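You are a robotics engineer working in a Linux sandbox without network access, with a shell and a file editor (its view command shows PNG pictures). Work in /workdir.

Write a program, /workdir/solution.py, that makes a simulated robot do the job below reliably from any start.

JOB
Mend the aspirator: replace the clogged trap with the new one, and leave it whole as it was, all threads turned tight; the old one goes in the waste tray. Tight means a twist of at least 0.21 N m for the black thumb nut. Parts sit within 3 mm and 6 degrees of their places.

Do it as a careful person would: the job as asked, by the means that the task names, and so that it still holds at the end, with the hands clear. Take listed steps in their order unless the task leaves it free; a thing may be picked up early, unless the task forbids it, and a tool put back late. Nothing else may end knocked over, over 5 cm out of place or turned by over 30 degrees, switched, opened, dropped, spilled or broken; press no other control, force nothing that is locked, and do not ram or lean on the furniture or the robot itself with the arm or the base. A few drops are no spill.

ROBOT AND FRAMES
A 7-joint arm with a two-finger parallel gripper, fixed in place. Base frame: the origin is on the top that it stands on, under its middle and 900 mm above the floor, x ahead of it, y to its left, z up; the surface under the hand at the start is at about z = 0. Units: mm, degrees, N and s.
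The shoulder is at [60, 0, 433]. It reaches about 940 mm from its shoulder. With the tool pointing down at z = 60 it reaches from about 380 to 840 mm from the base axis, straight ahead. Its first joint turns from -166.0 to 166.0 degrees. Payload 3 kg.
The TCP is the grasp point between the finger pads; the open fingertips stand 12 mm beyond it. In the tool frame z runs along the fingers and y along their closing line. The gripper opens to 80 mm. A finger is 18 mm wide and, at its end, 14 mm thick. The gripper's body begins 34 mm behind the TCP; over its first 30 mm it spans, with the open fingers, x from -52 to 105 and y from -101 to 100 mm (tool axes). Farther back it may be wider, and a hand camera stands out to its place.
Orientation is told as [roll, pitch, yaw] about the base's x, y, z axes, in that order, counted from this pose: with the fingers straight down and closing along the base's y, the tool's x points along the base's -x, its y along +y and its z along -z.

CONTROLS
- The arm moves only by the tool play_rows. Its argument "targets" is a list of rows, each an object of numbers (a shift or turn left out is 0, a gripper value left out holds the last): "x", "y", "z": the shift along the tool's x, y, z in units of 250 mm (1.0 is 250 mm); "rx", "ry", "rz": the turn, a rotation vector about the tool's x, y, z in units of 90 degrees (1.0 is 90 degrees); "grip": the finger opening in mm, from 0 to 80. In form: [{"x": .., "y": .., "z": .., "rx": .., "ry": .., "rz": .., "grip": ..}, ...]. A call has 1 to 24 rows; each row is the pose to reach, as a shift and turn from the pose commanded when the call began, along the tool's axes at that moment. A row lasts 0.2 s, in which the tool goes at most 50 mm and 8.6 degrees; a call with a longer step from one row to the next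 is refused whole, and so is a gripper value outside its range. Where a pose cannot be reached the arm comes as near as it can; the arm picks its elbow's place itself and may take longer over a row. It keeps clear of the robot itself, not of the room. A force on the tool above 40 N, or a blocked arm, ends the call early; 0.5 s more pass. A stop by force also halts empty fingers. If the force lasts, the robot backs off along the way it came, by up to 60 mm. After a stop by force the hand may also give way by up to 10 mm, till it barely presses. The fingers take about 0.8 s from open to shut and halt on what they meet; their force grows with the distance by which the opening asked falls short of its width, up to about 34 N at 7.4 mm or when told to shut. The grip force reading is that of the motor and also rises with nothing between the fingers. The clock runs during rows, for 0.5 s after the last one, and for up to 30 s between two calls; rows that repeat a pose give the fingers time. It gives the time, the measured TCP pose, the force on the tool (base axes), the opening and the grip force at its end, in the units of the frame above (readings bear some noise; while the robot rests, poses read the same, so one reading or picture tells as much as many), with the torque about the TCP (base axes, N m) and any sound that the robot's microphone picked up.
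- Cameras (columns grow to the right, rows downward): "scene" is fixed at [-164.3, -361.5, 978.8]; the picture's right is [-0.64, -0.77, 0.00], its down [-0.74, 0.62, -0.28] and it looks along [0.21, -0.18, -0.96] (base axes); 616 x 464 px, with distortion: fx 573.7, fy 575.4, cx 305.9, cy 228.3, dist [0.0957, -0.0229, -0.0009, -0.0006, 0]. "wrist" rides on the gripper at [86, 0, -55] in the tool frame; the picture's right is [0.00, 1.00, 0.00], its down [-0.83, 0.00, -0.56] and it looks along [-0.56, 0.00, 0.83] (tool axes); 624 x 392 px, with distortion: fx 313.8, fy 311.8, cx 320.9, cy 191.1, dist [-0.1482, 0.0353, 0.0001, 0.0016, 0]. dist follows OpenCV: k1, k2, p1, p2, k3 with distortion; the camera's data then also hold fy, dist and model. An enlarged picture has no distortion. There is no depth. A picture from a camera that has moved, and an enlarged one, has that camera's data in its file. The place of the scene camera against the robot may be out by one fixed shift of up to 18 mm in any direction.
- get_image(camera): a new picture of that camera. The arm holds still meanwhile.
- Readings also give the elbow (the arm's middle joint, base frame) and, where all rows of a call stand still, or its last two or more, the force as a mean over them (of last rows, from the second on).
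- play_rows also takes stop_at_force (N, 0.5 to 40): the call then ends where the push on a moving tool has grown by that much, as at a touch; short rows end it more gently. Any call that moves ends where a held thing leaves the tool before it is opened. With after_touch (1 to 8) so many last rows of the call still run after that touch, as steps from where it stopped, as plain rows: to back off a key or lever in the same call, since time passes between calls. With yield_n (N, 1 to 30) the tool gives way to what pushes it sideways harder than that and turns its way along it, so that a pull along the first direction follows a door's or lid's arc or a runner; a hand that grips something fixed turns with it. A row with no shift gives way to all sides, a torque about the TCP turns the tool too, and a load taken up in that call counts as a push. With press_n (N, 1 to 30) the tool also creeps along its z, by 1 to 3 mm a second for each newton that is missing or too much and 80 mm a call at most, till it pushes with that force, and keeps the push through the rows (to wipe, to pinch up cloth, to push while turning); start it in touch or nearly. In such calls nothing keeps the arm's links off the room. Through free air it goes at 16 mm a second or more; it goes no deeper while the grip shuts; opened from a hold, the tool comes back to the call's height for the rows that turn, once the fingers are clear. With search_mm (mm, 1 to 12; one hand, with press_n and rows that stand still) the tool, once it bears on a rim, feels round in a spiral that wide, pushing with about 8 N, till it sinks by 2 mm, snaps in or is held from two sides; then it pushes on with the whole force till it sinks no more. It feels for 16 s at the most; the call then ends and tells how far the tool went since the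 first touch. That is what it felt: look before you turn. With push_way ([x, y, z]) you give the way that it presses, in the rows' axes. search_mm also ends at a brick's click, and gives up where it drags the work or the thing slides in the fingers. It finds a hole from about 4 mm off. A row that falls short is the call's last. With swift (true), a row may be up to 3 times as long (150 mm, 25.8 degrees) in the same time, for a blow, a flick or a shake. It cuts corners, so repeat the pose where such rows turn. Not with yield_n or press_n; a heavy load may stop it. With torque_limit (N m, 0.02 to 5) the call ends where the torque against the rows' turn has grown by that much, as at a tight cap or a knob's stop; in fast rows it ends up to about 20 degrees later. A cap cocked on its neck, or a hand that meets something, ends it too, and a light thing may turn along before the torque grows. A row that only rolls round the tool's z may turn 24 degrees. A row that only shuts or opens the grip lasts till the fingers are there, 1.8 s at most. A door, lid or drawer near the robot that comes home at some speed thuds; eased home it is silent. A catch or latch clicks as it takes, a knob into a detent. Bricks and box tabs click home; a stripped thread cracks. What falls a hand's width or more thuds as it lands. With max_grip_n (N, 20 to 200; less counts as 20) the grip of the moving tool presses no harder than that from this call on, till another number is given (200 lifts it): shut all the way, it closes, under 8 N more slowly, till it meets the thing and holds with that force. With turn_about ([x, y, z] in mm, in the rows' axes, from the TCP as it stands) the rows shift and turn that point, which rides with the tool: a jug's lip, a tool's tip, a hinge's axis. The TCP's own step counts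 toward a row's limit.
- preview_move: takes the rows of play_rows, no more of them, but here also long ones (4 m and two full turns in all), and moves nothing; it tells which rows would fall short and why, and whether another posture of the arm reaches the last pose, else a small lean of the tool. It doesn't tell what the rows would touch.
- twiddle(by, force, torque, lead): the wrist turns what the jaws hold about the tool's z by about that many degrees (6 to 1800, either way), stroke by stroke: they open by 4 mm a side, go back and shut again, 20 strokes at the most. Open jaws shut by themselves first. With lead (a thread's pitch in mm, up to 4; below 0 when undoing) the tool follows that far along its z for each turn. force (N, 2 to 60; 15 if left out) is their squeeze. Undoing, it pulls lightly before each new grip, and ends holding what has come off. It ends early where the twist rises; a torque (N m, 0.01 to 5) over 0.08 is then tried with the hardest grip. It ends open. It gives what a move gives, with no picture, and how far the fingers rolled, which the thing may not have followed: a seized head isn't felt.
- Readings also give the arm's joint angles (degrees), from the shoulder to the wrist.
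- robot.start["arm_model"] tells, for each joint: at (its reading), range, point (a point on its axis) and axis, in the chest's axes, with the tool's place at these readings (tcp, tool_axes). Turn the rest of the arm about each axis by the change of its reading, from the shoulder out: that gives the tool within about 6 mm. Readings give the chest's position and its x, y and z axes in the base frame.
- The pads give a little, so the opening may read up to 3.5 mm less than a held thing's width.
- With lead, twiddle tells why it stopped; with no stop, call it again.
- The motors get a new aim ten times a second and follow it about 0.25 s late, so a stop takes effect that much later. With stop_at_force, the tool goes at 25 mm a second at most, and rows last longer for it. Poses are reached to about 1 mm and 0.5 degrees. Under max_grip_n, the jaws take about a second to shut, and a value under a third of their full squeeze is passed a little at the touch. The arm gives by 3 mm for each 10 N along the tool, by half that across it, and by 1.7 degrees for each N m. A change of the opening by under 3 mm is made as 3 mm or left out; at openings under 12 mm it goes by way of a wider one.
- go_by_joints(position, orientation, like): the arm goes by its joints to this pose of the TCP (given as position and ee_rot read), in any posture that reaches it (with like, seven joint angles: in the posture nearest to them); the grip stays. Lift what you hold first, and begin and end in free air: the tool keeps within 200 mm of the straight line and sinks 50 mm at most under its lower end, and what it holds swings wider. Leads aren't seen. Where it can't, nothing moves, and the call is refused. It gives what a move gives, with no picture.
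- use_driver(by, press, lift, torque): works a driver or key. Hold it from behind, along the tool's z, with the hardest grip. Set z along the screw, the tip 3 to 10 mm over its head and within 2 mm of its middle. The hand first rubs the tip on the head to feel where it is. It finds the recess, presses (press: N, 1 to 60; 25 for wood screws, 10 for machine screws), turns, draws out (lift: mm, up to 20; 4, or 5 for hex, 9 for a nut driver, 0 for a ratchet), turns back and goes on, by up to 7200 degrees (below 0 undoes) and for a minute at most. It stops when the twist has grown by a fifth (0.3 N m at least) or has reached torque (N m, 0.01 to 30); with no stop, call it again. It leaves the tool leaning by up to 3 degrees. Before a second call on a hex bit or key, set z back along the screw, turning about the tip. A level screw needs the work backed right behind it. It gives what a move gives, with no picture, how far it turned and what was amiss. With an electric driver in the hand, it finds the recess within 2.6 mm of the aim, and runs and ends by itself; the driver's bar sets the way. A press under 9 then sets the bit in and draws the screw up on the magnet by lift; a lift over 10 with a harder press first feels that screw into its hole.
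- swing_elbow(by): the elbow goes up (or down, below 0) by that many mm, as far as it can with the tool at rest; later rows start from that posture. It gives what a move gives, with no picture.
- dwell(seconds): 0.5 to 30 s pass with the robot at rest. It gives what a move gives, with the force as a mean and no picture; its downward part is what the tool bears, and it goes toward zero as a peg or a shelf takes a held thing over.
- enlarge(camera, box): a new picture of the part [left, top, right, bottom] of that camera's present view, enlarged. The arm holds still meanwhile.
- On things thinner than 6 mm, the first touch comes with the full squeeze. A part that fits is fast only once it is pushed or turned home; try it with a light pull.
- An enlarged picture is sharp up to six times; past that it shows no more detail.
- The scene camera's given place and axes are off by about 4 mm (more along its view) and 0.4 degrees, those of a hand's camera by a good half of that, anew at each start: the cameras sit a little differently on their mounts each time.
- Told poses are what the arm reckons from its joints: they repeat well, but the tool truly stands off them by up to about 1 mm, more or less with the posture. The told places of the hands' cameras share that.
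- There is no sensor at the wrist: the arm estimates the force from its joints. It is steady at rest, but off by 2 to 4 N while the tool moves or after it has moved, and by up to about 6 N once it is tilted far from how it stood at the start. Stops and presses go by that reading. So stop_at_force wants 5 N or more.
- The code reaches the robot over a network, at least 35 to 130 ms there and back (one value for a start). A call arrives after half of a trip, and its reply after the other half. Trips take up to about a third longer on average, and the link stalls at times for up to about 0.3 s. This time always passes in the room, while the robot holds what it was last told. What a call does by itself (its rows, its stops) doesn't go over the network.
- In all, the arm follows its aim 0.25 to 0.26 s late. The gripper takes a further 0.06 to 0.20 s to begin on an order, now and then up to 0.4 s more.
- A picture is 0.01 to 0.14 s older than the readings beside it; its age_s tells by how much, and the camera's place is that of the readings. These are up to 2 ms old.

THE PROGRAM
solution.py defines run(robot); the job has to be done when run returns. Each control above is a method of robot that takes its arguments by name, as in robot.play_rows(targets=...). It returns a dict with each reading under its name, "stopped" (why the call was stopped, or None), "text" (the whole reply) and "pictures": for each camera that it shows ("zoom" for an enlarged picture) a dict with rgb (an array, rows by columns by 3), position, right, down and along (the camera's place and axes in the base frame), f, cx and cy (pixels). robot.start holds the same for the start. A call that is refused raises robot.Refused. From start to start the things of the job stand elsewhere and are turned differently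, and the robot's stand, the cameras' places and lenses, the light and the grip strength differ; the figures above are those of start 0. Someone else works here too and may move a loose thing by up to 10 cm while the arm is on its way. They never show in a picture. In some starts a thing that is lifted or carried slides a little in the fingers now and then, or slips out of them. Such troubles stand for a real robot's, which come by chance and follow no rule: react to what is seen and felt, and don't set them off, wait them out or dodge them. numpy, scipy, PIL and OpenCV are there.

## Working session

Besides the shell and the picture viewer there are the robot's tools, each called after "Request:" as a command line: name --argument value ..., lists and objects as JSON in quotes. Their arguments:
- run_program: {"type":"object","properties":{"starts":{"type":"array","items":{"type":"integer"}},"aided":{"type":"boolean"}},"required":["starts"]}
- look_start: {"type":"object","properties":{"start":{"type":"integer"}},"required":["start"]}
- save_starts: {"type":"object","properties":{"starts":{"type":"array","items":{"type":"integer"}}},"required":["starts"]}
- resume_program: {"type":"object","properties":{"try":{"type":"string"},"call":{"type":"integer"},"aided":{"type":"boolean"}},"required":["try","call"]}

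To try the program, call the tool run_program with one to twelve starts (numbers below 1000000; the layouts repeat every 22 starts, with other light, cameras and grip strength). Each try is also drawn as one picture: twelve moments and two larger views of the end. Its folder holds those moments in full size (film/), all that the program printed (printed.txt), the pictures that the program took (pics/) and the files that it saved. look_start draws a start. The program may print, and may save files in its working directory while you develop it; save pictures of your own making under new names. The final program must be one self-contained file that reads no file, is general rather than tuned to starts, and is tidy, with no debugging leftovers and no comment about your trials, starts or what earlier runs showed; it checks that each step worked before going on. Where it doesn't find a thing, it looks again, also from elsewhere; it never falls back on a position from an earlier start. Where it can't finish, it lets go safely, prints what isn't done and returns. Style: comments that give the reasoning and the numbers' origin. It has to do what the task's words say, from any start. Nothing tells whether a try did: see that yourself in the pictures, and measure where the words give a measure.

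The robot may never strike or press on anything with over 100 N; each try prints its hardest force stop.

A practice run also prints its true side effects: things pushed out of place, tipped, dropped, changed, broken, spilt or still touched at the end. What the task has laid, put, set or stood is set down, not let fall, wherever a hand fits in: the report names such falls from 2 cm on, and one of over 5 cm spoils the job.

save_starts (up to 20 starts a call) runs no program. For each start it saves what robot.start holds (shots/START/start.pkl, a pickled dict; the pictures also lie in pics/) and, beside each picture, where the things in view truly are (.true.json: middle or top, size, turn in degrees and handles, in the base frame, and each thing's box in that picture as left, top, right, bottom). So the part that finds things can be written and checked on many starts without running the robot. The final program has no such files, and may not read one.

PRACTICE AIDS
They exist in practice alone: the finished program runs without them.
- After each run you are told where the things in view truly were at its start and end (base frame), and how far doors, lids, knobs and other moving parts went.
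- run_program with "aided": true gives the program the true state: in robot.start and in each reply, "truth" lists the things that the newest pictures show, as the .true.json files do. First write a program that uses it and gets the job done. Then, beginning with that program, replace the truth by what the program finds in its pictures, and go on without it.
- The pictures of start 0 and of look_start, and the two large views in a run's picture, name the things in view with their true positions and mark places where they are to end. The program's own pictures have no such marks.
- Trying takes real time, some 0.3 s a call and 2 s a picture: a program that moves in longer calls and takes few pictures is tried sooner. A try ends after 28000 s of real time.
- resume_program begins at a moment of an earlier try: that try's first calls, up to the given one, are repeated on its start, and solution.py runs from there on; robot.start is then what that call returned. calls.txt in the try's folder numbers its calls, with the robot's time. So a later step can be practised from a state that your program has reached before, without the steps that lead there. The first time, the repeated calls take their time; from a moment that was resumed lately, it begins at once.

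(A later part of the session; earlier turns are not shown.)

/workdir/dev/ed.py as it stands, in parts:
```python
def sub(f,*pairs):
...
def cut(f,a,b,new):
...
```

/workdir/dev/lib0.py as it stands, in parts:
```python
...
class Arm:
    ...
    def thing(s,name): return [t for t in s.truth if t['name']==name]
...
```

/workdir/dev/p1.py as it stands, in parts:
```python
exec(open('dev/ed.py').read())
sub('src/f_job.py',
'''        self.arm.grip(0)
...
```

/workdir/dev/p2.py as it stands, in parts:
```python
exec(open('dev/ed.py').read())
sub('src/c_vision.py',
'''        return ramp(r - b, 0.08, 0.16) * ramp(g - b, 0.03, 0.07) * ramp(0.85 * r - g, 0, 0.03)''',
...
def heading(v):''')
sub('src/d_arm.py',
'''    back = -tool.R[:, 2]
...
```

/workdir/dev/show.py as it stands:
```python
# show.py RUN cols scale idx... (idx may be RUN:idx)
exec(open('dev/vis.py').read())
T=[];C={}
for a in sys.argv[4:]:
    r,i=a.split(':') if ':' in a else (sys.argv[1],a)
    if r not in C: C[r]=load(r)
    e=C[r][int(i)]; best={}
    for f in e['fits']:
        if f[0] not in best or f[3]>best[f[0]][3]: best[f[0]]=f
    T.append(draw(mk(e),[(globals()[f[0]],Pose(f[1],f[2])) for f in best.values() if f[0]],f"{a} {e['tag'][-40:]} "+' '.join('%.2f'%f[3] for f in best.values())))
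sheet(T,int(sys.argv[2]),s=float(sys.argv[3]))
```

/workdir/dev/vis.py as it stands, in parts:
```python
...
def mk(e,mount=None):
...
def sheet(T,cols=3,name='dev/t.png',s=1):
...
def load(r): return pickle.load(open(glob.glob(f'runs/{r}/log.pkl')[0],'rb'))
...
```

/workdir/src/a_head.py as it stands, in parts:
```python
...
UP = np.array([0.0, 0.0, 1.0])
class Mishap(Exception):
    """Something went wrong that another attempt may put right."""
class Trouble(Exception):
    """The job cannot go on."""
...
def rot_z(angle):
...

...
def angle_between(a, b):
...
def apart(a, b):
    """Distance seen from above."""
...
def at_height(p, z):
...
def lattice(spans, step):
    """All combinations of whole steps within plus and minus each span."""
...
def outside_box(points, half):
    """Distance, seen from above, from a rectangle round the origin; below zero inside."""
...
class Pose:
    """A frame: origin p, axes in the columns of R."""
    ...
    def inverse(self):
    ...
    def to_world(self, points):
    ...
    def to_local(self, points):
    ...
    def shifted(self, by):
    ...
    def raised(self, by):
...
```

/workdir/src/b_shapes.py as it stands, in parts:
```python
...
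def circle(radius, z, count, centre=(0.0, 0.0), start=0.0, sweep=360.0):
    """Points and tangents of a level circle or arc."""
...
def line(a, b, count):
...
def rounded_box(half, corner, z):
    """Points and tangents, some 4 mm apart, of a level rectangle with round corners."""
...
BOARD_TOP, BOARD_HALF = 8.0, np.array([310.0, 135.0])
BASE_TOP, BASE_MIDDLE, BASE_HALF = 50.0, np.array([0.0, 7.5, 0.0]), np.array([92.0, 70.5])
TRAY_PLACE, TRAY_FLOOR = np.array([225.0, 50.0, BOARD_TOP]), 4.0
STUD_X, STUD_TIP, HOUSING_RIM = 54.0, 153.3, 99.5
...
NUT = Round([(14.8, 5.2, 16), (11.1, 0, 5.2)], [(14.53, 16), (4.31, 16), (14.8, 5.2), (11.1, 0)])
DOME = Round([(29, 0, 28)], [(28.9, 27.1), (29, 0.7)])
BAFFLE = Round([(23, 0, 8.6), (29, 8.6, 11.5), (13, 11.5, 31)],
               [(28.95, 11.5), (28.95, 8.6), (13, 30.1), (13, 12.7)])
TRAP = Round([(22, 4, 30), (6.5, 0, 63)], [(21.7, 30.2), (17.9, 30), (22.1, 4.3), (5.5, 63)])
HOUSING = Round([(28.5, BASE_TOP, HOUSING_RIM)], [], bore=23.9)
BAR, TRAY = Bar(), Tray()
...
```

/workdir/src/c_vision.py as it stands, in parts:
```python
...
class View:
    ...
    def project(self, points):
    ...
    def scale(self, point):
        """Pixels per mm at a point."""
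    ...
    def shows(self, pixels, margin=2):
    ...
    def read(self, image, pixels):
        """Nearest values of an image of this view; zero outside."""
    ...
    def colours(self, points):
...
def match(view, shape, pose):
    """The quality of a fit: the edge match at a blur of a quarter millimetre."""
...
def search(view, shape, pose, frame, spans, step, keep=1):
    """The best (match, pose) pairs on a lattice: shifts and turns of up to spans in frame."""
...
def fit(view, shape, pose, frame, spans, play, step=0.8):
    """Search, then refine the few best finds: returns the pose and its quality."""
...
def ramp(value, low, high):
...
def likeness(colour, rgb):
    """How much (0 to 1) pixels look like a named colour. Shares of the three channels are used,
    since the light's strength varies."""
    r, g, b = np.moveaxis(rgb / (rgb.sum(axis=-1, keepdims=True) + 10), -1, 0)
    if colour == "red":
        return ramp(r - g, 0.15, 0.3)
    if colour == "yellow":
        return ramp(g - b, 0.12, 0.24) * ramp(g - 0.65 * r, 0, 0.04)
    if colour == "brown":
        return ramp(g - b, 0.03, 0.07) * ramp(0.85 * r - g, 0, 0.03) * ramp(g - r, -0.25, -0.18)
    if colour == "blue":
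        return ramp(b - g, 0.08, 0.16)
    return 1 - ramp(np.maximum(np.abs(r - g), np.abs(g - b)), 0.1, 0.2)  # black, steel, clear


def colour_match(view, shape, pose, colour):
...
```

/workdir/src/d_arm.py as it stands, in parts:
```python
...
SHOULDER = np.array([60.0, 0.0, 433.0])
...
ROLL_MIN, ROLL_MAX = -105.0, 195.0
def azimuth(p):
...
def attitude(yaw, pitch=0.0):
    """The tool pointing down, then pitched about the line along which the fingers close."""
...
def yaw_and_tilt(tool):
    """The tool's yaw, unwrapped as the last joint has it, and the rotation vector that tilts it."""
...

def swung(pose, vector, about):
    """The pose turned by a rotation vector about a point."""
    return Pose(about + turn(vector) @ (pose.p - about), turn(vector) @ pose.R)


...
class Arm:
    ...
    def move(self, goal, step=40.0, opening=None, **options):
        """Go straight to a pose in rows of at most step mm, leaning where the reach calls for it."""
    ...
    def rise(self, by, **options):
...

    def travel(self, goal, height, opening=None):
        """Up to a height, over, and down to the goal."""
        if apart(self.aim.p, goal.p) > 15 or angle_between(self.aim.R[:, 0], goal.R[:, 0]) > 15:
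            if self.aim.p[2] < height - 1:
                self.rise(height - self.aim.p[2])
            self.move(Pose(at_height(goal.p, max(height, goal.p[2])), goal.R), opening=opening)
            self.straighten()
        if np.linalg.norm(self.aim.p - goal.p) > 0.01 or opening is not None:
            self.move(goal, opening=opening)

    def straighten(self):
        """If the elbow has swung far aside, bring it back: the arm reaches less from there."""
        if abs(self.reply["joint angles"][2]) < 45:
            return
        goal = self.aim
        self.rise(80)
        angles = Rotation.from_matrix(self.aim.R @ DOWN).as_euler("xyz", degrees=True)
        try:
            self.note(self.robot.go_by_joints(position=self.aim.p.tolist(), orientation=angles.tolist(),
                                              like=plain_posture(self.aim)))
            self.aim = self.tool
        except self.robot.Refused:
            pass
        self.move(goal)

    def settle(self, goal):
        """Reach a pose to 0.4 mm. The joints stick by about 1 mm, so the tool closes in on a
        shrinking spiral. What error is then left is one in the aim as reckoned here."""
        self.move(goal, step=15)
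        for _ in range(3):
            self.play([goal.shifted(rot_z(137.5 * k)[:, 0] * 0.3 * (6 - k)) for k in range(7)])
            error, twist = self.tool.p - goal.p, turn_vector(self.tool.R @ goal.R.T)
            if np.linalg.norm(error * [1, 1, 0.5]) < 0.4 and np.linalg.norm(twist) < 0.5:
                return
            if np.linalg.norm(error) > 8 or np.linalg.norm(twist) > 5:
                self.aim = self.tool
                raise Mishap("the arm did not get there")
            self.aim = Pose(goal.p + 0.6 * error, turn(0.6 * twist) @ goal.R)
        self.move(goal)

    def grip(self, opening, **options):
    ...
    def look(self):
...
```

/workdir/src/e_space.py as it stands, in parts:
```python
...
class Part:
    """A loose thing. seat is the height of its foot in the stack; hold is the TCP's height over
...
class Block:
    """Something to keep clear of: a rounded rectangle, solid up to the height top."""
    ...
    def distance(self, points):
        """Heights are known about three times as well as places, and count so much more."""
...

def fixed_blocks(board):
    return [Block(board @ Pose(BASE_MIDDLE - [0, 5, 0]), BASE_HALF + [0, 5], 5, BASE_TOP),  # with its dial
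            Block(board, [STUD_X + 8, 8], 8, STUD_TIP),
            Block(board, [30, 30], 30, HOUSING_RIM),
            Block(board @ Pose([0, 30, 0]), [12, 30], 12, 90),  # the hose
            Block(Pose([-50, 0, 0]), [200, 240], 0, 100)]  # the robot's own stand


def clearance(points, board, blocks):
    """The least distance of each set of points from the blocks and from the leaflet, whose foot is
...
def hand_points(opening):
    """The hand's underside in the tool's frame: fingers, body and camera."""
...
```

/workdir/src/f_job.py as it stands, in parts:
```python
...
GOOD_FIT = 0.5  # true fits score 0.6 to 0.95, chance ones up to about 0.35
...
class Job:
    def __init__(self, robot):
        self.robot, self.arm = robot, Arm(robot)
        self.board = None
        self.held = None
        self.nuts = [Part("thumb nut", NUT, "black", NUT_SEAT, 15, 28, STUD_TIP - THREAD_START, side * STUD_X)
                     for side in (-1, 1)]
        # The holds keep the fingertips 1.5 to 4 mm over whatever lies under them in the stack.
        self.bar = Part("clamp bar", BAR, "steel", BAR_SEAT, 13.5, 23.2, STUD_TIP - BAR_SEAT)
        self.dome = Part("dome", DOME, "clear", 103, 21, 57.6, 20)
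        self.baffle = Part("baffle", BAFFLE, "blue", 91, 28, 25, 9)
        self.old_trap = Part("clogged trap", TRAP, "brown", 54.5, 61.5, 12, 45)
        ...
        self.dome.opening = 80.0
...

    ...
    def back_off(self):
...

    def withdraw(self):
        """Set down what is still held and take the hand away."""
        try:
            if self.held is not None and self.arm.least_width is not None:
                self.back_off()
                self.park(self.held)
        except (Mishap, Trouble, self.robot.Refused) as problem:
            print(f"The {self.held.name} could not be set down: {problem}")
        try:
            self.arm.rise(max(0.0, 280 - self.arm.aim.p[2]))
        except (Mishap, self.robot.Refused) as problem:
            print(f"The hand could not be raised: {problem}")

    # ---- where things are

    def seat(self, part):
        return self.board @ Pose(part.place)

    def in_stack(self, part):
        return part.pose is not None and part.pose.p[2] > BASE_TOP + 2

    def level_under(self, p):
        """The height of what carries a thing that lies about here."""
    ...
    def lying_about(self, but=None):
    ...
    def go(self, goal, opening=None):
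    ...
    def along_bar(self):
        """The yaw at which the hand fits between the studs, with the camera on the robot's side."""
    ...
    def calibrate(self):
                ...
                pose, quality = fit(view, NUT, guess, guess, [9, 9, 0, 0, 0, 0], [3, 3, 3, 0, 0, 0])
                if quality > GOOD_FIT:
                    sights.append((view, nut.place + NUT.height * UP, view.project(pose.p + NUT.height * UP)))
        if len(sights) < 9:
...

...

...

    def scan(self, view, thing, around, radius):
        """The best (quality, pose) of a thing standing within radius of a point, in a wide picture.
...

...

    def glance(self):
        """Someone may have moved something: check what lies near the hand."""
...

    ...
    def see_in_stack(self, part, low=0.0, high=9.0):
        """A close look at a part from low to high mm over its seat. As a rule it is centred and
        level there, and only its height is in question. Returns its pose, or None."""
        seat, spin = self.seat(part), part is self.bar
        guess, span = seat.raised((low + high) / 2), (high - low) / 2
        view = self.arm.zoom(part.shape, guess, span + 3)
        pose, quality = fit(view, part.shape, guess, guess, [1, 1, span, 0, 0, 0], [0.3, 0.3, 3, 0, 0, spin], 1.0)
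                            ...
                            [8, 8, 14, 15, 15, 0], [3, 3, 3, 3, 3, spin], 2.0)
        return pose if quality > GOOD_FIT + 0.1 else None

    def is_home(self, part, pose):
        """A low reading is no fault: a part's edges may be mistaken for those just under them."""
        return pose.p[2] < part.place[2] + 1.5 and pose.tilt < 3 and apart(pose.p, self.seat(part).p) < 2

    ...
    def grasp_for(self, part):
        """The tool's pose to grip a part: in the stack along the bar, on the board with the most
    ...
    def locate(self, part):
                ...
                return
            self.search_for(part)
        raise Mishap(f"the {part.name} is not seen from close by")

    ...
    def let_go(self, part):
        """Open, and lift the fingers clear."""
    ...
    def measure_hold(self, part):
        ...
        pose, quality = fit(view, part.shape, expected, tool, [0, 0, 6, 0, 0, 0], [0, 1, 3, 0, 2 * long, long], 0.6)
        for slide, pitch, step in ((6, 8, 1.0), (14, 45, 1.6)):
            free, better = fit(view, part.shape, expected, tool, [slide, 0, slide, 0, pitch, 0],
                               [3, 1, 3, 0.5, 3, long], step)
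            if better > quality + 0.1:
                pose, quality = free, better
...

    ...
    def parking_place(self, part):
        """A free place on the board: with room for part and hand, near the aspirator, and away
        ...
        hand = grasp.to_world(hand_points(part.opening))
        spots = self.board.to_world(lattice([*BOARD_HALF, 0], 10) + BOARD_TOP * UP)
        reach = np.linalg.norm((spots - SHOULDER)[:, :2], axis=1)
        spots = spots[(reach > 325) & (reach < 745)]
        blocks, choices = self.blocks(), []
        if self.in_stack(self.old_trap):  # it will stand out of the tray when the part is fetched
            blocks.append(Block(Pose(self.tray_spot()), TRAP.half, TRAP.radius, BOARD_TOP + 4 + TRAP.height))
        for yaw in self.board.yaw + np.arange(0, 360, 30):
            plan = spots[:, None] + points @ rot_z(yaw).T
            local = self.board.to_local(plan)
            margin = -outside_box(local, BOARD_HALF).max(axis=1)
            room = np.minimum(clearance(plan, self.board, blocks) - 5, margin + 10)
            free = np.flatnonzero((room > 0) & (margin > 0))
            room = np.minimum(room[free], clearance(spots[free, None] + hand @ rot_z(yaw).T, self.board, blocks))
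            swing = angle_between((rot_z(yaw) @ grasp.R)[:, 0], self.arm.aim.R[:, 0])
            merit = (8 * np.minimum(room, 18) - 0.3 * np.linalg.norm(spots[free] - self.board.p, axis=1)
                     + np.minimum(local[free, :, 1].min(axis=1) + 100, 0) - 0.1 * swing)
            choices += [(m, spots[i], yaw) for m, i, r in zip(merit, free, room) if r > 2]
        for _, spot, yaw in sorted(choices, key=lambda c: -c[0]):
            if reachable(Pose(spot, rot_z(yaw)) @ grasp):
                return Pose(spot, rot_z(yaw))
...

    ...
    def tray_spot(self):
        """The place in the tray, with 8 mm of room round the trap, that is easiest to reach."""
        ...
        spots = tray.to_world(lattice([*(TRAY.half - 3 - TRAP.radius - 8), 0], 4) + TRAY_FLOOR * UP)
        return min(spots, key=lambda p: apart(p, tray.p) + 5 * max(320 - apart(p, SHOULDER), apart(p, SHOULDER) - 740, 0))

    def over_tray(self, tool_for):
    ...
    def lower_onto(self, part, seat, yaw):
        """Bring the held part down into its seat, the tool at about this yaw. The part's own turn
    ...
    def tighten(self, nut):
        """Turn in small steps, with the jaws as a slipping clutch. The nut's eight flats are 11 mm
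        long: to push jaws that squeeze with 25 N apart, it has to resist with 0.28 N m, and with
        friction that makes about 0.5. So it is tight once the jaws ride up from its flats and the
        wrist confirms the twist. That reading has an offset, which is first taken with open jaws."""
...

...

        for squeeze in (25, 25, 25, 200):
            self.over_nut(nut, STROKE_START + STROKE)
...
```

```bash
cd /workdir && grep -n "fit_in/see_in_stack BAR" runs/015_start37/trace.txt | cut -c1-170; n=$(grep -n "fit_in/see_in_stack BAR" runs/015_start37/trace.txt | head -1 | cut -d: -f1); sed -n "$((n-8)),$((n))p" runs/015_start37/trace.txt | cut -c1-170; python3 dev/sumup.py 015 -q; grep "let_go/grip" runs/015_start38/trace.txt | cut -c1-100; grep "TRAP\|TRAY" runs/015_start38/trace.txt | head -5 | cut -c1-120; tail -1 runs/015_start38/trace.txt; cat dev/h2.py
```

```text
464:  fit 85 fit_in/see_in_stack BAR q 0.61 board [0.06, -0.23, 132.8] d [0.06, -0.23, 0.8] tilt 0.0 hand [0.38, -0.12, 86.6]
494:  fit 89 fit_in/see_in_stack BAR q 0.59 board [0.76, 0.18, 132.43] d [0.76, 0.18, 0.43] tilt 0.0 hand [-1.17, 0.56, 88.47]
623.7 fit_in/lower_onto/settle [-0.6, 0.7, 168.0] [-0.3, -0.8, -77.3] F [-1.6, -1.7, -0.5] T -0.06 w 23.4 q [15, 136]  
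625.9 fit_in/lower_onto/settle [-0.1, -0.1, 168.7] [0.0, -0.4, -77.3] F [-0.5, -1.1, -1.5] T -0.04 w 23.4 q [16, 136]  
627.7 fit_in/lower_onto/wiggle_down/_mv/move [-0.5, -0.3, 155.5] [0.0, -0.5, -77.3] F [-0.6, 0.0, 0.6] T -0.03 w 23.4 q [15, 135]  
631.8 fit_in/lower_onto/wiggle_down [-0.8, 0.1, 152.7] [0.1, -0.5, -77.4] F [0.9, 0.7, 0.4] T 0.15 w 23.4 q [14, 135]  
636.0 fit_in/lower_onto/wiggle_down [-0.7, 0.5, 150.3] [0.0, -0.5, -76.9] F [-0.7, -1.9, -1.1] T 0.03 w 23.4 q [14, 135]  
637.8 fit_in/lower_onto/_mv/move [-0.3, -0.4, 144.7] [0.0, -0.6, -76.9] F [-2.1, 0.1, 1.9] T 0.12 w 23.4 q [13, 135] stopped in row 6: the force on the tool changed by as
638.7 fit_in/let_go/grip [-0.3, -0.4, 144.7] [0.0, -0.6, -76.9] F [-1.5, -0.9, 1.1] T 0.12 w 41.4 q [13, 135]  
640.5 fit_in/let_go/rise/_mv/move [-0.5, -0.1, 219.4] [0.0, -0.6, -76.9] F [-0.6, -1.2, -0.1] T 0.09 w 41.4 q [18, 137]  
  fit 85 fit_in/see_in_stack BAR q 0.61 board [0.06, -0.23, 132.8] d [0.06, -0.23, 0.8] tilt 0.0 hand [0.38, -0.12, 86.6]
015_start34 tight 36:0.13/0.25 36:-0.10/0.35 8:0.33/0.50 23:0.43/0.69 8:0.40/0.54
015_start35 tight 27:0.45/0.60 12:0.45/0.50 4:0.05/0.48
015_start36 tight 18:0.26/0.40 19:0.30/0.51 3:0.20/0.37
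015_start37 tight 36:0.31/0.32 9:0.28/0.39 36:0.24/0.34 7:0.22/0.43 16:0.13/0.51
015_start38 tight 
015_start39 tight 13:0.33/0.37 20:0.06/0.51 21:0.17/0.42
015_start40 tight 36:-0.04/0.15 16:0.28/0.38 29:0.40/0.53 9:0.28/0.36
015_start41 tight 36:0.35/0.44 8:0.28/0.44 36:0.50/0.56 15:0.15/0.45 8:0.29/0.57
015_start42 tight 32:0.31/0.43 12:0.50/0.51 2:0.28/0.38
015_start43 tight 36:0.18/0.26 10:0.35/0.48 36:0.05/0.39 2:0.31/0.42 36:0.14/0.36 2:0.42/0.52
015_start44 tight 26:0.30/0.40 12:0.31/0.43 3:0.27/0.52
015_start45 tight 
218.7 park/set_down/let_go/grip [130.1, -69.3, 22.3] [-0.1, -0.1, 66.0] F [0.8, 0.9, 1.4] T 0.24 w 4
349.2 park/set_down/let_go/grip [-129.7, -80.1, 22.1] [0.0, -0.1, 85.8] F [2.2, 0.5, 0.8] T 0.24 w 4
403.8 park/set_down/let_go/grip [227.5, -91.8, 21.0] [-0.5, -4.1, -94.6] F [1.3, 1.3, 1.3] T 0.25 w 
435.3 park/set_down/let_go/grip [129.9, 50.0, 28.6] [0.2, -0.1, -94.1] F [1.1, -0.3, 1.1] T 0.2 w 80
  fit 13 find_kit/search_for/scan TRAP q 0.84 board [-189.92, 108.58, 8.0] d [1.08, 0.58, 0.0] tilt 0.0 hand [-131.61, -
  fit 13 find_kit/search_for/scan TRAP q 0.17 board [-186.58, 88.2, 8.0] d [-1.58, 2.2, 0.0] tilt 0.0 hand [-111.22, -43
  fit 13 find_kit/search_for/scan TRAP q 0.13 board [-203.82, 111.25, 8.0] d [0.18, 0.25, 0.0] tilt 0.0 hand [-134.32, -
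  fit 14 find_kit/search_for/scan TRAY q 0.86 board [225.9, 50.06, 8.0] d [0.9, 3.06, 0.0] tilt 0.0 hand [-70.13, -56.2,
  fit 14 find_kit/search_for/scan TRAY q 0.49 board [211.31, 49.92, 8.0] d [5.46, 2.64, 0.0] tilt 0.0 hand [-69.98, -41.
mount [-1.17, 0.41, 0.17, 0.09, -0.04, -0.02] board [58.78, -452.65, 0.0] -94.04856073461826
exec(open('dev/vis.py').read())
import json,types
T=[]
for s in range(22):
    t={x['name']:x for x in json.load(open(f'shots/{s}/pics/000_scene.true.json'))['things']}
    st=pickle.load(open(f'shots/{s}/start.pkl','rb')); b=t['clamp bar']
    J=Job(types.SimpleNamespace(start=st)); J.board=B=Pose(at_height(b['centre'],0),rot_z(b['yaw']))
    J.new_trap.pose=Pose(at_height(t['new trap']['centre'],8)); J.tray.pose=B@Pose(TRAY_PLACE)
    im=np.full((330,660,3),255,np.uint8); px=lambda P:(B.to_local(P)[:,:2]*[1,-1]+[330,180]).astype(np.int32)
    cv2.polylines(im,[px(B.to_world([[-310,-135,8],[310,-135,8],[310,135,8],[-310,135,8]]))],True,(0,0,0)); cv2.polylines(im,[px(B.to_world([[-92,-63,50],[92,-63,50],[92,78,50],[-92,78,50]]))],True,(0,0,0))
    t0=time.time(); out=[]
    for p in (*J.nuts,J.bar,J.dome,J.baffle):
        p.pose=J.seat(p); tool=J.grasp_for(p)
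        if p in J.nuts: tool=Pose(tool.p,attitude(azimuth(tool.p)+176))
        J.arm.aim=tool; p.in_hand=tool.inverse()@p.pose; J.held=p
        p.pose=J.parking_place(p); J.held=None; g=p.pose@p.in_hand.inverse()
        out.append(round(float(clearance(g.to_world(hand_points(p.opening)),B,J.blocks(p)))))
        for u in px(g.to_world(hand_points(p.opening)[:12])): cv2.circle(im,tuple(map(int,u)),1,(0,0,255),-1)
        cv2.line(im,*[tuple(map(int,u)) for u in px(g.to_world([[0,0,0],[50,0,0]]))],(0,160,0))
    for p in J.lying_about():
        for u in px(p.pose.to_world(rounded_box(p.shape.half,p.shape.corner,0)[0])): cv2.circle(im,tuple(map(int,u)),2,(255,0,0),-1)
    g=J.grasp_for(J.new_trap); y,ti=yaw_and_tilt(g)
    print(s,out,'new: roll',round(y-azimuth(g.p)),'tilt',round(np.linalg.norm(ti)),'room',round(float(clearance(g.to_world(hand_points(30)),B,J.blocks(J.new_trap)))),'lean',round(J.tray_lean()),round(time.time()-t0,1))
    cv2.putText(im,str(s),(4,20),0,0.7,(0,0,0),2); T.append(im)
sheet(T,4,s=0.6)
```

```bash
cd /workdir && cat > dev/qs.py <<'EOF'
import re,sys,glob,numpy as np,collections
S=collections.defaultdict(list)
for r in sys.argv[1:]:
  for d in glob.glob(f'runs/{r}_start*'):
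    best={}
    for l in open(d+'/trace.txt'):
        m=re.match(r'  fit (\d+) (\S+) (\S+) q (\S+) board (\[.*?\]) d (\[.*?\])',l)
        if m and 'glance' not in m[2]:
            b=eval(m[5]); kind=m[2].split('/')[-1].replace('see_in_stack','see'); 
            if kind=='see' and b[2]>50: kind='stack'
            k=(int(m[1]),kind,m[3])
            if k not in best or float(m[4])>best[k][0]: best[k]=(float(m[4]),b[2],d[5:]+':'+m[1])
    for k,v in best.items(): S[k[1:]].append(v)
for k,v in sorted(S.items()):
    v.sort(); q=np.array([a[0] for a in v]); z=np.array([a[1] for a in v])
    print(k,len(q),'q',np.percentile(q,[5,50]).round(2),'z',np.percentile(z,[0,5,50,95,100]).round(1) if k[0]=='stack' else '',[(a[0],a[2].replace('_start','_')) for a in v[:3]])
EOF
python3 dev/qs.py 014 015
```

```text
('calibrate', 'NUT') 288 q [0.64 0.74] z  [(0.59, '015_37:2'), (0.6, '014_27:5'), (0.6, '015_38:2')]
('find_aspirator', 'CLAMP') 24 q [0.6  0.76] z  [(0.5, '015_40:0'), (0.59, '015_45:0'), (0.63, '014_27:0')]
('measure_hold', 'BAFFLE') 114 q [0.66 0.81] z  [(0.61, '015_38:64'), (0.62, '015_42:53'), (0.62, '014_27:63')]
('measure_hold', 'BAR') 99 q [0.73 0.82] z  [(0.68, '015_37:88'), (0.68, '015_40:99'), (0.69, '014_22:40')]
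('measure_hold', 'DOME') 125 q [0.75 0.85] z  [(0.38, '015_42:51'), (0.52, '015_42:49'), (0.7, '015_38:60')]
('measure_hold', 'NUT') 198 q [0.68 0.76] z  [(0.6, '014_28:77'), (0.61, '014_28:26'), (0.64, '015_38:33')]
('measure_hold', 'TRAP') 90 q [0.84 0.89] z  [(0.82, '015_39:69'), (0.83, '015_44:54'), (0.83, '015_40:60')]
('scan', 'BAFFLE') 1 q [0.82 0.82] z  [(0.82, '015_40:72')]
('scan', 'NUT') 10 q [0.58 0.59] z  [(0.57, '015_45:108'), (0.59, '015_45:100'), (0.59, '015_45:104')]
('scan', 'TRAP') 25 q [0.83 0.88] z  [(0.8, '015_41:13'), (0.83, '014_28:13'), (0.84, '015_35:13')]
('scan', 'TRAY') 24 q [0.86 0.94] z  [(0.86, '014_27:14'), (0.86, '015_38:14'), (0.89, '014_25:14')]
('see', 'BAFFLE') 59 q [0.84 0.9 ] z  [(0.03, '015_40:70'), (0.04, '015_40:71'), (0.81, '014_27:61')]
('see', 'BAR') 52 q [0.83 0.9 ] z  [(0.82, '014_27:71'), (0.83, '015_43:89'), (0.83, '014_30:91')]
('see', 'DOME') 50 q [0.89 0.94] z  [(0.84, '015_45:72'), (0.85, '015_45:75'), (0.88, '015_40:91')]
('see', 'NUT') 111 q [0.29 0.75] z  [(0.09, '015_34:91'), (0.26, '015_45:97'), (0.26, '015_45:101')]
('see', 'TRAP') 47 q [0.84 0.91] z  [(0.03, '015_36:59'), (0.11, '015_36:60'), (0.83, '015_40:64')]
('see', 'TRAY') 44 q [0.68 0.77] z  [(0.66, '015_41:57'), (0.66, '015_42:66'), (0.68, '015_42:63')]
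('stack', 'BAFFLE') 51 q [0.84 0.88] z [90.6 90.7 91.  91.3 91.6] [(0.8, '015_38:63'), (0.83, '014_25:64'), (0.84, '015_40:50')]
('stack', 'BAR') 51 q [0.61 0.66] z [128.8 130.  131.3 132.8 133.1] [(0.54, '015_38:55'), (0.59, '015_37:89'), (0.61, '015_44:82')]
('stack', 'DOME') 70 q [0.77 0.84] z [ 99.3  99.6 103.  103.5 103.8] [(0.75, '015_40:95'), (0.76, '014_22:70'), (0.77, '014_27:69')]
('stack', 'NUT') 953 q [0.68 0.77] z [130.4 140.9 143.6 148.1 148.7] [(-0.02, '014_26:43'), (-0.0, '014_26:40'), (0.01, '014_26:42')]
('stack', 'TRAP') 44 q [0.77 0.84] z [53.2 53.5 54.6 55.3 55.4] [(0.76, '014_27:51'), (0.76, '015_42:61'), (0.77, '014_25:59')]
```

```bash
cd /workdir && python3 dev/show.py 015_start38 3 0.75 55 015_start37:85 015_start44:82 015_start40:0 015_start42:51 015_start42:49; grep -A3 -B3 "fit 91 " runs/015_start34/trace.txt | cut -c1-150; grep -h "fit 49 \|fit 51 \|fit 50 " runs/015_start42/trace.txt | cut -c1-170
```

```text
683.1 take/locate/go/travel/_mv/move [-129.9, -27.5, 197.9] [0.1, -0.4, 174.6] F [-0.8, -0.5, -1.0] T -0.05 w 46.4 q [31, 124]  
685.1 take/locate/go/travel/_mv/move [-172.2, -36.7, 190.6] [0.0, -0.1, -138.2] F [1.1, -1.6, -0.9] T -0.08 w 46.4 q [38, 114]  
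686.3 take/locate/go/travel/_mv/move [-172.3, -37.6, 97.8] [0.0, -0.1, -138.1] F [2.1, 0.1, 1.7] T 0.0 w 46.4 q [30, 109]  
  fit 91 take/locate/see NUT q 0.09 board [-163.51, -41.92, 8.01] d [8.54, -4.93, 0.01] tilt 0.0 hand [-7.76, -5.77, 89.8]
687.8 take/locate/search_for/go/travel/rise/_mv/move [-172.3, -36.4, 191.3] [0.0, -0.1, -138.2] F [0.5, -1.6, -0.1] T -0.07 w 46.4 q [38, 114]  
692.0 take/locate/search_for/go/travel/_mv/move [-171.7, -28.0, 230.5] [0.1, -0.3, 81.6] F [0.6, 0.7, 0.3] T -0.23 w 80.0 q [16, 116]  
696.3 take/locate/search_for/go/travel/_mv/move [-170.4, -19.2, 269.8] [0.0, 0.2, -58.3] F [2.7, -0.6, 0.7] T -0.13 w 80.0 q [-5, 116]  
  fit 49 park/measure_hold DOME q 0.36 board [0.42, 0.74, 137.21] d [-0.0, -0.51, -6.01] tilt 0.0 hand [0.33, -0.51, 14.98]
  fit 49 park/measure_hold DOME q 0.38 board [-1.84, 0.92, 135.52] d [-2.26, -0.7, -4.31] tilt 4.8 hand [-1.94, -0.7, 16.69]
  fit 49 park/measure_hold DOME q 0.52 board [2.56, 0.65, 133.08] d [2.15, -0.42, -1.88] tilt 25.8 hand [2.47, -0.42, 19.11]
  fit 50 park/glance NUT q 0.67 board [-140.08, -50.38, 8.0] d [0.03, -0.69, 0.0] tilt 0.0 hand [-4.91, -70.65, 197.17]
  fit 50 park/glance BAR q 0.86 board [-199.92, -11.0, 8.0] d [-0.11, -0.98, 0.0] tilt 0.0 hand [-44.0, -11.19, 205.34]
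  fit 50 park/glance TRAP q 0.31 board [-164.11, 93.02, 8.0] d [-0.47, -1.02, 0.0] tilt 0.0 hand [-145.49, -47.96, 226.54]
  fit 50 park/glance/scan TRAP q 0.10 board [-216.27, 104.52, 8.0] d [2.37, 4.48, 0.0] tilt 0.0 hand [-157.23, 4.1, 228.99]
  fit 50 park/glance/scan TRAP q 0.14 board [-203.88, 134.72, 8.0] d [-0.24, 0.68, 0.0] tilt 0.0 hand [-186.67, -8.58, 235.14]
  fit 50 park/glance/scan TRAP q 0.10 board [-192.82, 32.27, 8.0] d [-2.18, -0.78, 0.0] tilt 0.0 hand [-86.29, -18.69, 214.17]
  fit 51 park/set_down/measure_hold DOME q 0.38 board [-210.09, -93.47, 36.36] d [0.0, -0.21, 5.84] tilt 14.1 hand [2.47, -0.63, 24.96]
  fit 51 park/set_down/measure_hold DOME q 0.34 board [-210.54, -95.49, 43.0] d [0.61, 0.25, -1.07] tilt 12.2 hand [3.09, -0.16, 18.05]
  fit 51 park/set_down/measure_hold DOME q 0.36 board [-209.88, -95.95, 43.19] d [1.02, -0.41, -1.35] tilt 12.1 hand [3.5, -0.83, 17.77]
```

View /workdir/dev/t.png

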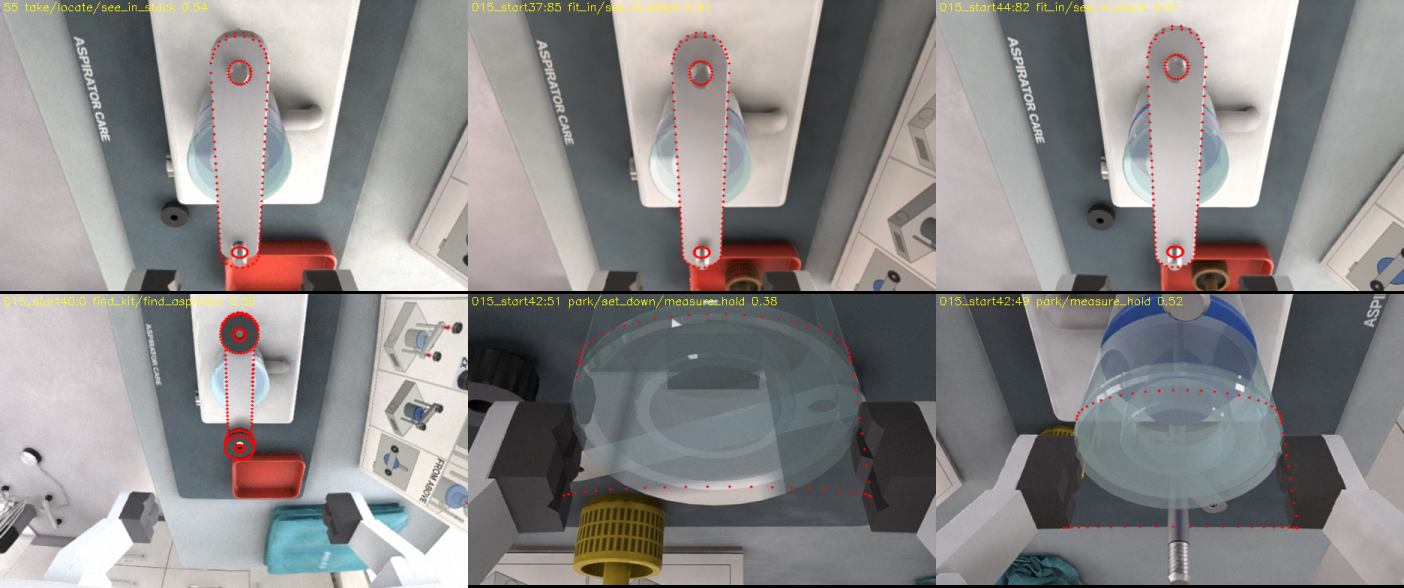

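```bash
cd /workdir && cat > dev/h6.py <<'EOF'
exec(open('dev/vis.py').read())
import re
seats=dict(BAR=131,DOME=103,BAFFLE=91,TRAP=54.5); above=dict(DOME='BAR',BAFFLE='DOME',TRAP='BAFFLE')
R={k:[] for k in seats}; A={k:[] for k in seats}; B=[]
for n,d in enumerate(sorted(glob.glob('runs/01[45]_start*'))):
    L=load(d[5:]); done=set()
    for e in L:
        f=e['fits'][0]; board=Pose(*e['board'])
        if f[0]=='NUT' and f[3]>0.65 and f[1][2]<20 and 'glance' in e['tag']:
            v=mk(e); c=v.colours(Pose(f[1],f[2]).to_world(NUT.body)); B.append(c.mean(1).max())
        if 'take' in e['tag'] and 'see' in e['tag'] and f[0] in above and f[1][2]>50 and f[0] not in done:
            done.add(f[0]); k=above[f[0]]; v=mk(e); v.screens=[(HOUSING,board)]; g=board.raised(seats[k]+4.5)
            R[k].append(fit(v,globals()[k],g,g,[1,1,4.5,0,0,0],[.3,.3,3,0,0,k=='BAR'],1.0)[1])
            if n%3==0:
                g=board.raised(seats[k]+12); t=time.time(); A[k].append((round(fit(v,globals()[k],g,g,[8,8,14,15,15,0],[3,3,3,3,3,k=='BAR'],2.0)[1],2),round(time.time()-t,1)))
for k in above.values(): print(k,np.sort(R[k])[-5:],A[k])
print('nut brightness',np.percentile(B,[0,50,95,100]))
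# twist by phase of riding up
for d in sorted(glob.glob('runs/01[45]_start*')):
    L=open(d+'/trace.txt').read().split('\n'); P=[]; off=[];tw=[];ws=[]
    for l in L:
        m=re.search(r' T (\S+) w (\S+)',l)
        if m and 'tighten/twist' in l:
            t,w=float(m[1]),float(m[2])
            if w>35:
                if tw: off=[];tw=[];ws=[]
                off.append(t)
            else:
                tw.append(t-np.mean(off[1:])); ws.append(w)
                if len(ws)>1 and ws[-2]<27.7 and w>=27.7: P.append(max(tw[-2:]))
    if P: print(d[5:],np.round(P,2))
EOF
python3 dev/h6.py
```

```text
BAR [0.14 0.17 0.17 0.18 0.18] [(0.34, 1.4), (0.22, 1.6), (0.26, 1.6), (0.26, 1.5), (0.16, 1.6), (0.29, 1.7), (0.29, 1.7), (0.18, 1.6)]
DOME [0.37 0.38 0.38 0.39 0.39] [(0.46, 0.3), (0.43, 0.3), (0.4, 0.3), (0.44, 0.3), (0.44, 0.3), (0.38, 0.3), (0.39, 0.4), (0.38, 0.3)]
BAFFLE [0.18 0.18 0.19 0.2  0.2 ] [(0.35, 0.5), (0.33, 0.5), (0.34, 0.4), (0.3, 0.5), (0.36, 0.4), (0.38, 0.5), (0.33, 0.6), (0.34, 0.5)]
nut brightness [ 38.15  53.72  76.81 157.38]
014_start23 [0.49]
014_start24 [0.46 0.54]
014_start27 [0.46 0.63]
014_start28 [0.27 0.29 0.43 0.39 0.36 0.49 0.47 0.39]
014_start29 [0.57]
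014_start30 [0.5  0.49]
014_start31 [0.37 0.33 0.35 0.4  0.11 0.22 0.46 0.41 0.41 0.42 0.42 0.52]
014_start32 [0.48 0.37 0.45 0.47 0.49 0.52]
014_start33 [0.41 0.44 0.58 0.38 0.44 0.45 0.34 0.21 0.24 0.31 0.28 0.31 0.46 0.63]
015_start34 [0.34 0.34 0.24 0.16 0.5  0.69 0.54]
015_start35 [0.6  0.5  0.48]
015_start36 [0.4  0.45 0.37]
015_start37 [0.38 0.24 0.44 0.36 0.5 ]
015_start39 [0.36 0.34 0.34 0.51 0.32 0.22 0.27]
015_start40 [0.38 0.43 0.34]
015_start41 [0.37 0.29 0.45 0.57]
015_start42 [0.39 0.5 ]
015_start43 [0.48 0.33 0.31 0.25 0.34 0.34 0.25 0.52]
015_start44 [0.4  0.43 0.52]
```

```bash
cd /workdir && cp -r src dev/src_015 && cat > dev/p3.py <<'EOF'
exec(open('dev/ed.py').read())
sub('src/c_vision.py',
'''    return 1 - ramp(np.maximum(np.abs(r - g), np.abs(g - b)), 0.1, 0.2)  # black, steel, clear
''','''    grey = 1 - ramp(np.maximum(np.abs(r - g), np.abs(g - b)), 0.1, 0.2)
    return grey * (1 - ramp(rgb.mean(axis=-1), 100, 150)) if colour == "black" else grey
''')
cut('src/d_arm.py','    def travel(self','    def straighten','''    def travel(self, goal, height, opening=None):
        """Up to a height, over, and down to the goal, feeling for anything unforeseen."""
        if apart(self.aim.p, goal.p) > 15 or angle_between(self.aim.R[:, 0], goal.R[:, 0]) > 15:
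            if self.aim.p[2] < height - 1:
                self.rise(height - self.aim.p[2])
            self.move(Pose(at_height(goal.p, max(height, goal.p[2])), goal.R), opening=opening)
            self.straighten()
        if opening is not None and abs(self.width - opening) > 3:
            self.grip(opening)
        if goal.p[2] < min(self.aim.p[2], height) - 1:
            if self.move(goal, step=20, stop_at_force=15):
                raise Mishap("something is in the way")
        elif np.linalg.norm(self.aim.p - goal.p) > 0.01:
            self.move(goal)

''')
sub('src/e_space.py',
'''def fixed_blocks(board):
    return [Block(board @ Pose(BASE_MIDDLE - [0, 5, 0]), BASE_HALF + [0, 5], 5, BASE_TOP),  # with its dial
            Block(board, [STUD_X + 8, 8], 8, STUD_TIP),
            Block(board, [30, 30], 30, HOUSING_RIM),
            Block(board @ Pose([0, 30, 0]), [12, 30], 12, 90),  # the hose
            Block(Pose([-50, 0, 0]), [200, 240], 0, 100)]  # the robot's own stand
''','''def tower_blocks(board):
    """What rises from the aspirator's base: the studs, the housing and the hose."""
    return [Block(board, [STUD_X + 8, 8], 8, STUD_TIP),
            Block(board, [30, 30], 30, HOUSING_RIM),
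            Block(board @ Pose([0, 30, 0]), [12, 30], 12, 90)]


def fixed_blocks(board):
    base = Block(board @ Pose(BASE_MIDDLE - [0, 5, 0]), BASE_HALF + [0, 5], 5, BASE_TOP)  # with its dial
    own_stand = Block(Pose([-50, 0, 0]), [200, 240], 0, 100)
    return [base, own_stand] + tower_blocks(board)
''')
f='src/f_job.py'
sub(f,
'''Part("clamp bar", BAR, "steel",''','''Part("clamp bar", BAR, "grey",''',
'''Part("dome", DOME, "clear",''','''Part("dome", DOME, "grey",''')
cut(f,'    def withdraw(self)','    # ---- where things are','''    def withdraw(self):
        """Set down what is still held, on the board or else where it came from, and take the hand away."""
        def put_back(part):
            self.lower_onto(part, part.pose, self.along_bar())
            self.let_go(part)

        for put_away in (self.park, put_back):
            try:
                if self.held is not None:
                    self.back_off()
                if self.held is not None:
                    put_away(self.held)
                self.back_off()
                self.arm.rise(max(0.0, 280 - self.arm.aim.p[2]))
                return
            except (Mishap, Trouble, self.robot.Refused) as problem:
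                print(f"While withdrawing: {problem}")

''')
cut(f,'    def scan(self, view','    def glance(self)','''    def scan(self, view, thing, around, radius, ruled_out=()):
        """The best (quality, pose) of a thing standing within radius of a point, in a wide picture.
        The search goes by tiles, since the outline changes with the angle of view. Only a nut is
        small enough to have landed on the aspirator's base."""
        shape, turns = thing.shape, not isinstance(thing.shape, Round)
        taken = [other.pose.p for other in self.lying_about(thing) if other is not self.tray] + list(ruled_out)

        def possible(p):
            return (abs(self.level_under(p) - p[2]) < 10
                    and all(block.distance(p) > NUT.radius for block in tower_blocks(self.board))
                    and all(apart(view.project(p), view.project(q)) > 20 * view.scale(p) for q in taken))

        finds = []
        for offset in lattice([radius, radius, 0], 70):
            middle = around + self.board.R @ offset
            local = self.board.to_local(middle)
            on_base = shape is NUT and outside_box(local - BASE_MIDDLE, BASE_HALF) < 36
            for level in (BOARD_TOP, BASE_TOP) if on_base else (BOARD_TOP,):
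                tile = Pose(at_height(middle, level), self.board.R)
                if outside_box(local, BOARD_HALF) < 100 and view.shows(view.project(tile.p), -30):
                    finds += [(score * colour_match(view, shape, pose, thing.colour), pose)
                              for score, pose in search(view, shape, tile, tile, [36, 36, 0, 0, 0, 90 * turns], 3.0)
                              if possible(pose.p)]
        best = (0.0, None)
        for _, pose in sorted(finds, key=lambda f: -f[0])[:3]:
            if thing is not self.tray:  # along the line of sight to the level that it is over
                sight = pose.p + shape.height / 2 * UP - view.camera.p
                pose = pose.shifted(sight * (self.level_under(pose.p) - pose.p[2]) / sight[2])
            pose, quality = fit(view, shape, pose, pose, [3, 3, 0, 0, 0, 3 * turns], [3, 3, 0, 0, 0, 3 * turns], 1.5)
            quality *= ramp(colour_match(view, shape, pose, thing.colour), 0.2, 0.6)
            best = max(best, (quality, pose), key=lambda f: f[0])
        return best

    def search_for(self, thing, ruled_out=()):
        """Look over the board, from its front and then from its ends, nearest places first."""
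        last = TRAY_PLACE if thing is self.tray else -TRAY_PLACE
        last = last if thing.pose is None else self.board.to_local(thing.pose.p)
        places = sorted((-170, 0, 170), key=lambda x: abs(x - last[0]))
        for turned, y in ((90, -20), (0, 0), (180, 0)):
            for x in places:
                p = self.board.to_world([x, y, 270])
                yaw = yaw_and_tilt(Pose(p, attitude(self.board.yaw + turned)))[0]
                yaw = np.clip(yaw, azimuth(p) + ROLL_MIN, azimuth(p) + ROLL_MAX)
                self.go(Pose(p, attitude(yaw)), 80 if self.held is None else None)
                quality, pose = self.scan(self.arm.look(), thing, p, 210, ruled_out)
                if quality > GOOD_FIT:
                    thing.pose = pose
                    return
        raise Trouble(f"the {thing.name} is not to be seen")

''')
sub(f,
'''        level there, and only its height is in question. Returns its pose, or None."""
        seat, spin = self.seat(part), part is self.bar
''','''        level there, and only its height is in question. Returns its pose, or None."""
        seat, spin = self.seat(part), part is self.bar
        enough = 0.35 if part is self.bar else GOOD_FIT  # steel on white scores 0.55, no bar 0.2
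''',
'''        if quality > GOOD_FIT:
            return seat.raised(''','''        if quality > enough:
            return seat.raised(''',
'''        return pose if quality > GOOD_FIT + 0.1 else None
''','''        return pose if quality > enough + 0.1 else None
''',
'''pose.p[2] < part.place[2] + 1.5 and''','''pose.p[2] < part.place[2] + 2.5 and''',
'''        for _ in range(3):
            tool = self.grasp_for(part)
''','''        ruled_out = []
        for attempt in range(4):
            tool = self.grasp_for(part)
''',
'''            self.search_for(part)
        raise Mishap(f"the {part.name} is not seen''','''            if attempt:  # what the search found is not the part
                ruled_out.append(part.pose.p)
            self.search_for(part, ruled_out)
        raise Mishap(f"the {part.name} is not seen''',
'''        for slide, pitch, step in ((6, 8, 1.0), (14, 45, 1.6)):
            free, better = fit(view, part.shape, expected, tool, [slide, 0, slide, 0, pitch, 0],
                               [3, 1, 3, 0.5, 3, long], step)
''','''        for spans, step in (([6, 0, 6, 0, 8, 0], 1.0), ([14, 0, 22, 0, 45, 0], 1.6)):
            free, better = fit(view, part.shape, expected, tool, spans, [3, 1, 3, 0.5, 3, long], step)
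''',
'''        for squeeze in (25, 25, 25, 200):''','''        for squeeze in (28, 28, 28, 200):''',
'''squeeze with 25 N apart, it has to resist with 0.28 N m, and with
        friction that makes about 0.5.''','''squeeze with 28 N apart, it has to resist with 0.31 N m, and with
        friction that makes about 0.5.''')
cut(f,'''        spots = self.board.to_world(lattice([*BOARD_HALF, 0], 10)''','''        for _, spot, yaw in sorted(choices''','''        spots = self.board.to_world(lattice([*BOARD_HALF, 0], 10) + BOARD_TOP * UP)
        spots = spots[strain(spots) < 60]
        blocks, choices = self.blocks(), []
        # By the time that the part is fetched, the clogged trap will stand out of the tray.
        later = blocks + [Block(Pose(self.tray_spot()), TRAP.half, TRAP.radius, self.tray_spot()[2] + TRAP.height)]
        for yaw in self.board.yaw + np.arange(0, 360, 30):
            plan = spots[:, None] + points @ rot_z(yaw).T
            local = self.board.to_local(plan)
            on_board = part.shape.corner / 3 - outside_box(local, BOARD_HALF).max(axis=1)
            room = np.minimum(clearance(plan, self.board, blocks) - 5, on_board)
            free = np.flatnonzero(room > 2)
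            hands = spots[free, None] + hand @ rot_z(yaw).T
            room = np.minimum(room[free], clearance(hands, self.board, blocks))
            swing = angle_between((rot_z(yaw) @ grasp.R)[:, 0], self.arm.aim.R[:, 0])
            merit = (8 * np.clip(np.minimum(room, clearance(hands, self.board, later)), -5, 15)
                     - 0.3 * np.linalg.norm(spots[free] - self.board.p, axis=1) - 3 * strain(spots[free])
                     + np.minimum(local[free, :, 1].min(axis=1) + 100, 0) - 0.1 * swing)
            choices += [(m, spots[i], yaw) for m, i, r in zip(merit, free, room) if r > 2]
''')
sub(f,'''        return min(spots, key=lambda p: apart(p, tray.p) + 5 * max(320 - apart(p, SHOULDER), apart(p, SHOULDER) - 740, 0))
''','''        return min(spots, key=lambda p: apart(p, tray.p) + 5 * strain(p))
''')
sub('src/d_arm.py','''def swung(pose''','''def strain(points):
    """How far places lie outside the ring in which the upright tool can go from the table up to the
    height of the stack without leaning."""
    reach = np.linalg.norm((points - SHOULDER)[..., :2], axis=-1)
    return np.maximum(np.maximum(325 - reach, reach - 740), 0)


def swung(pose''')
EOF
python3 dev/p3.py && dev/build.sh dev/hook.py && cat > dev/h2.py <<'EOF'
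exec(open('dev/vis.py').read())
import json,types
T=[]; rng=np.random.default_rng(int(sys.argv[1]))
for s in range(22):
    t={x['name']:x for x in json.load(open(f'shots/{s}/pics/000_scene.true.json'))['things']}
    st=pickle.load(open(f'shots/{s}/start.pkl','rb')); b=t['clamp bar']
    J=Job(types.SimpleNamespace(start=st)); J.board=B=Pose(at_height(b['centre'],0),rot_z(b['yaw']))
    J.new_trap.pose=Pose(at_height(t['new trap']['centre'],8)); J.tray.pose=B@Pose(TRAY_PLACE)
    for p in (*J.nuts,J.bar,J.dome,J.baffle,J.old_trap): p.pose=J.seat(p)
    im=np.full((330,660,3),255,np.uint8); px=lambda P:(B.to_local(P)[:,:2]*[1,-1]+[330,180]).astype(np.int32)
    cv2.polylines(im,[px(B.to_world([[-310,-135,8],[310,-135,8],[310,135,8],[-310,135,8]]))],True,(0,0,0)); cv2.polylines(im,[px(B.to_world([[-92,-63,50],[92,-63,50],[92,78,50],[-92,78,50]]))],True,(0,0,0))
    t0=time.time(); out=[]
    for p in (*J.nuts,J.bar,J.dome,J.baffle):
        tool=J.grasp_for(p)
        if p in J.nuts: tool=Pose(tool.p,attitude(azimuth(tool.p)+176))
        J.arm.aim=tool; p.in_hand=tool.inverse()@p.pose; J.held=p
        try: p.pose=J.parking_place(p)
        except Trouble: out.append('NONE'); break
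        J.held=None; g=p.pose@p.in_hand.inverse()
        out.append('%d/%d'%(clearance(g.to_world(hand_points(p.opening)),B,J.blocks(p)),strain(p.pose.p)))
        for u in px(g.to_world(hand_points(p.opening)[:12])): cv2.circle(im,tuple(map(int,u)),1,(0,0,255),-1)
        cv2.line(im,*[tuple(map(int,u)) for u in px(g.to_world([[0,0,0],[50,0,0]]))],(0,160,0))
        if int(sys.argv[1]) and rng.random()<0.35:
            for _ in range(50):
                q=p.pose.shifted(rot_z(rng.uniform(0,360))[:,0]*rng.uniform(20,100)); pl=q.to_world(rounded_box(p.shape.half,p.shape.corner,0)[0])
                if clearance(pl,B,J.blocks(p))>12 and outside_box(B.to_local(pl),BOARD_HALF).max()<0: p.pose=q; break
    for p in J.lying_about():
        for u in px(p.pose.to_world(rounded_box(p.shape.half,p.shape.corner,0)[0])): cv2.circle(im,tuple(map(int,u)),2,(255,0,0),-1)
    g=J.grasp_for(J.new_trap); y,ti=yaw_and_tilt(g); room=float(clearance(g.to_world(hand_points(30)),B,J.blocks(J.new_trap)))
    if 'NONE' in out or any(int(o.split('/')[0])<8 or int(o.split('/')[1])>12 for o in out) or room<8 or np.linalg.norm(ti)>1:
        print(s,out,'new: tilt',round(np.linalg.norm(ti)),'room',round(room),round(time.time()-t0,1))
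    cv2.putText(im,str(s),(4,20),0,0.7,(0,0,0),2); T.append(im)
sheet(T,4,s=0.5)
EOF
ls shots/3/pics | head -3; for k in 1 2 0; do echo seed $k; python3 dev/h2.py $k; done
```

```text
1429 solution.py
000_scene.json
000_scene.png
000_scene.true.json
seed 1
13 ['20/0', '20/0', '16/0', '18/0', '14/0'] new: tilt 8 room 10 4.8
14 ['20/0', '20/0', '14/0', '21/0', '5/0'] new: tilt 0 room 16 4.2
21 ['20/0', '19/0', '16/0', '15/0', '21/0'] new: tilt 12 room 18 4.8
seed 2
3 ['17/0', '19/0', '16/0', '15/0', '7/0'] new: tilt 0 room 21 4.2
13 ['20/0', '20/0', '16/0', '15/0', '15/0'] new: tilt 8 room 10 4.7
21 ['20/0', '18/0', '16/0', '25/0', '22/0'] new: tilt 12 room 18 4.7
seed 0
0 ['20/0', '20/0', '13/0', '21/0', '5/0'] new: tilt 0 room 10 4.4
3 ['17/0', '19/0', '16/0', '15/0', '7/0'] new: tilt 0 room 21 4.3
13 ['20/0', '20/0', '16/0', '15/0', '15/0'] new: tilt 8 room 10 4.9
14 ['20/0', '20/0', '14/0', '21/0', '5/0'] new: tilt 0 room 16 4.3
21 ['20/0', '19/0', '16/0', '15/0', '16/0'] new: tilt 12 room 18 4.8
```

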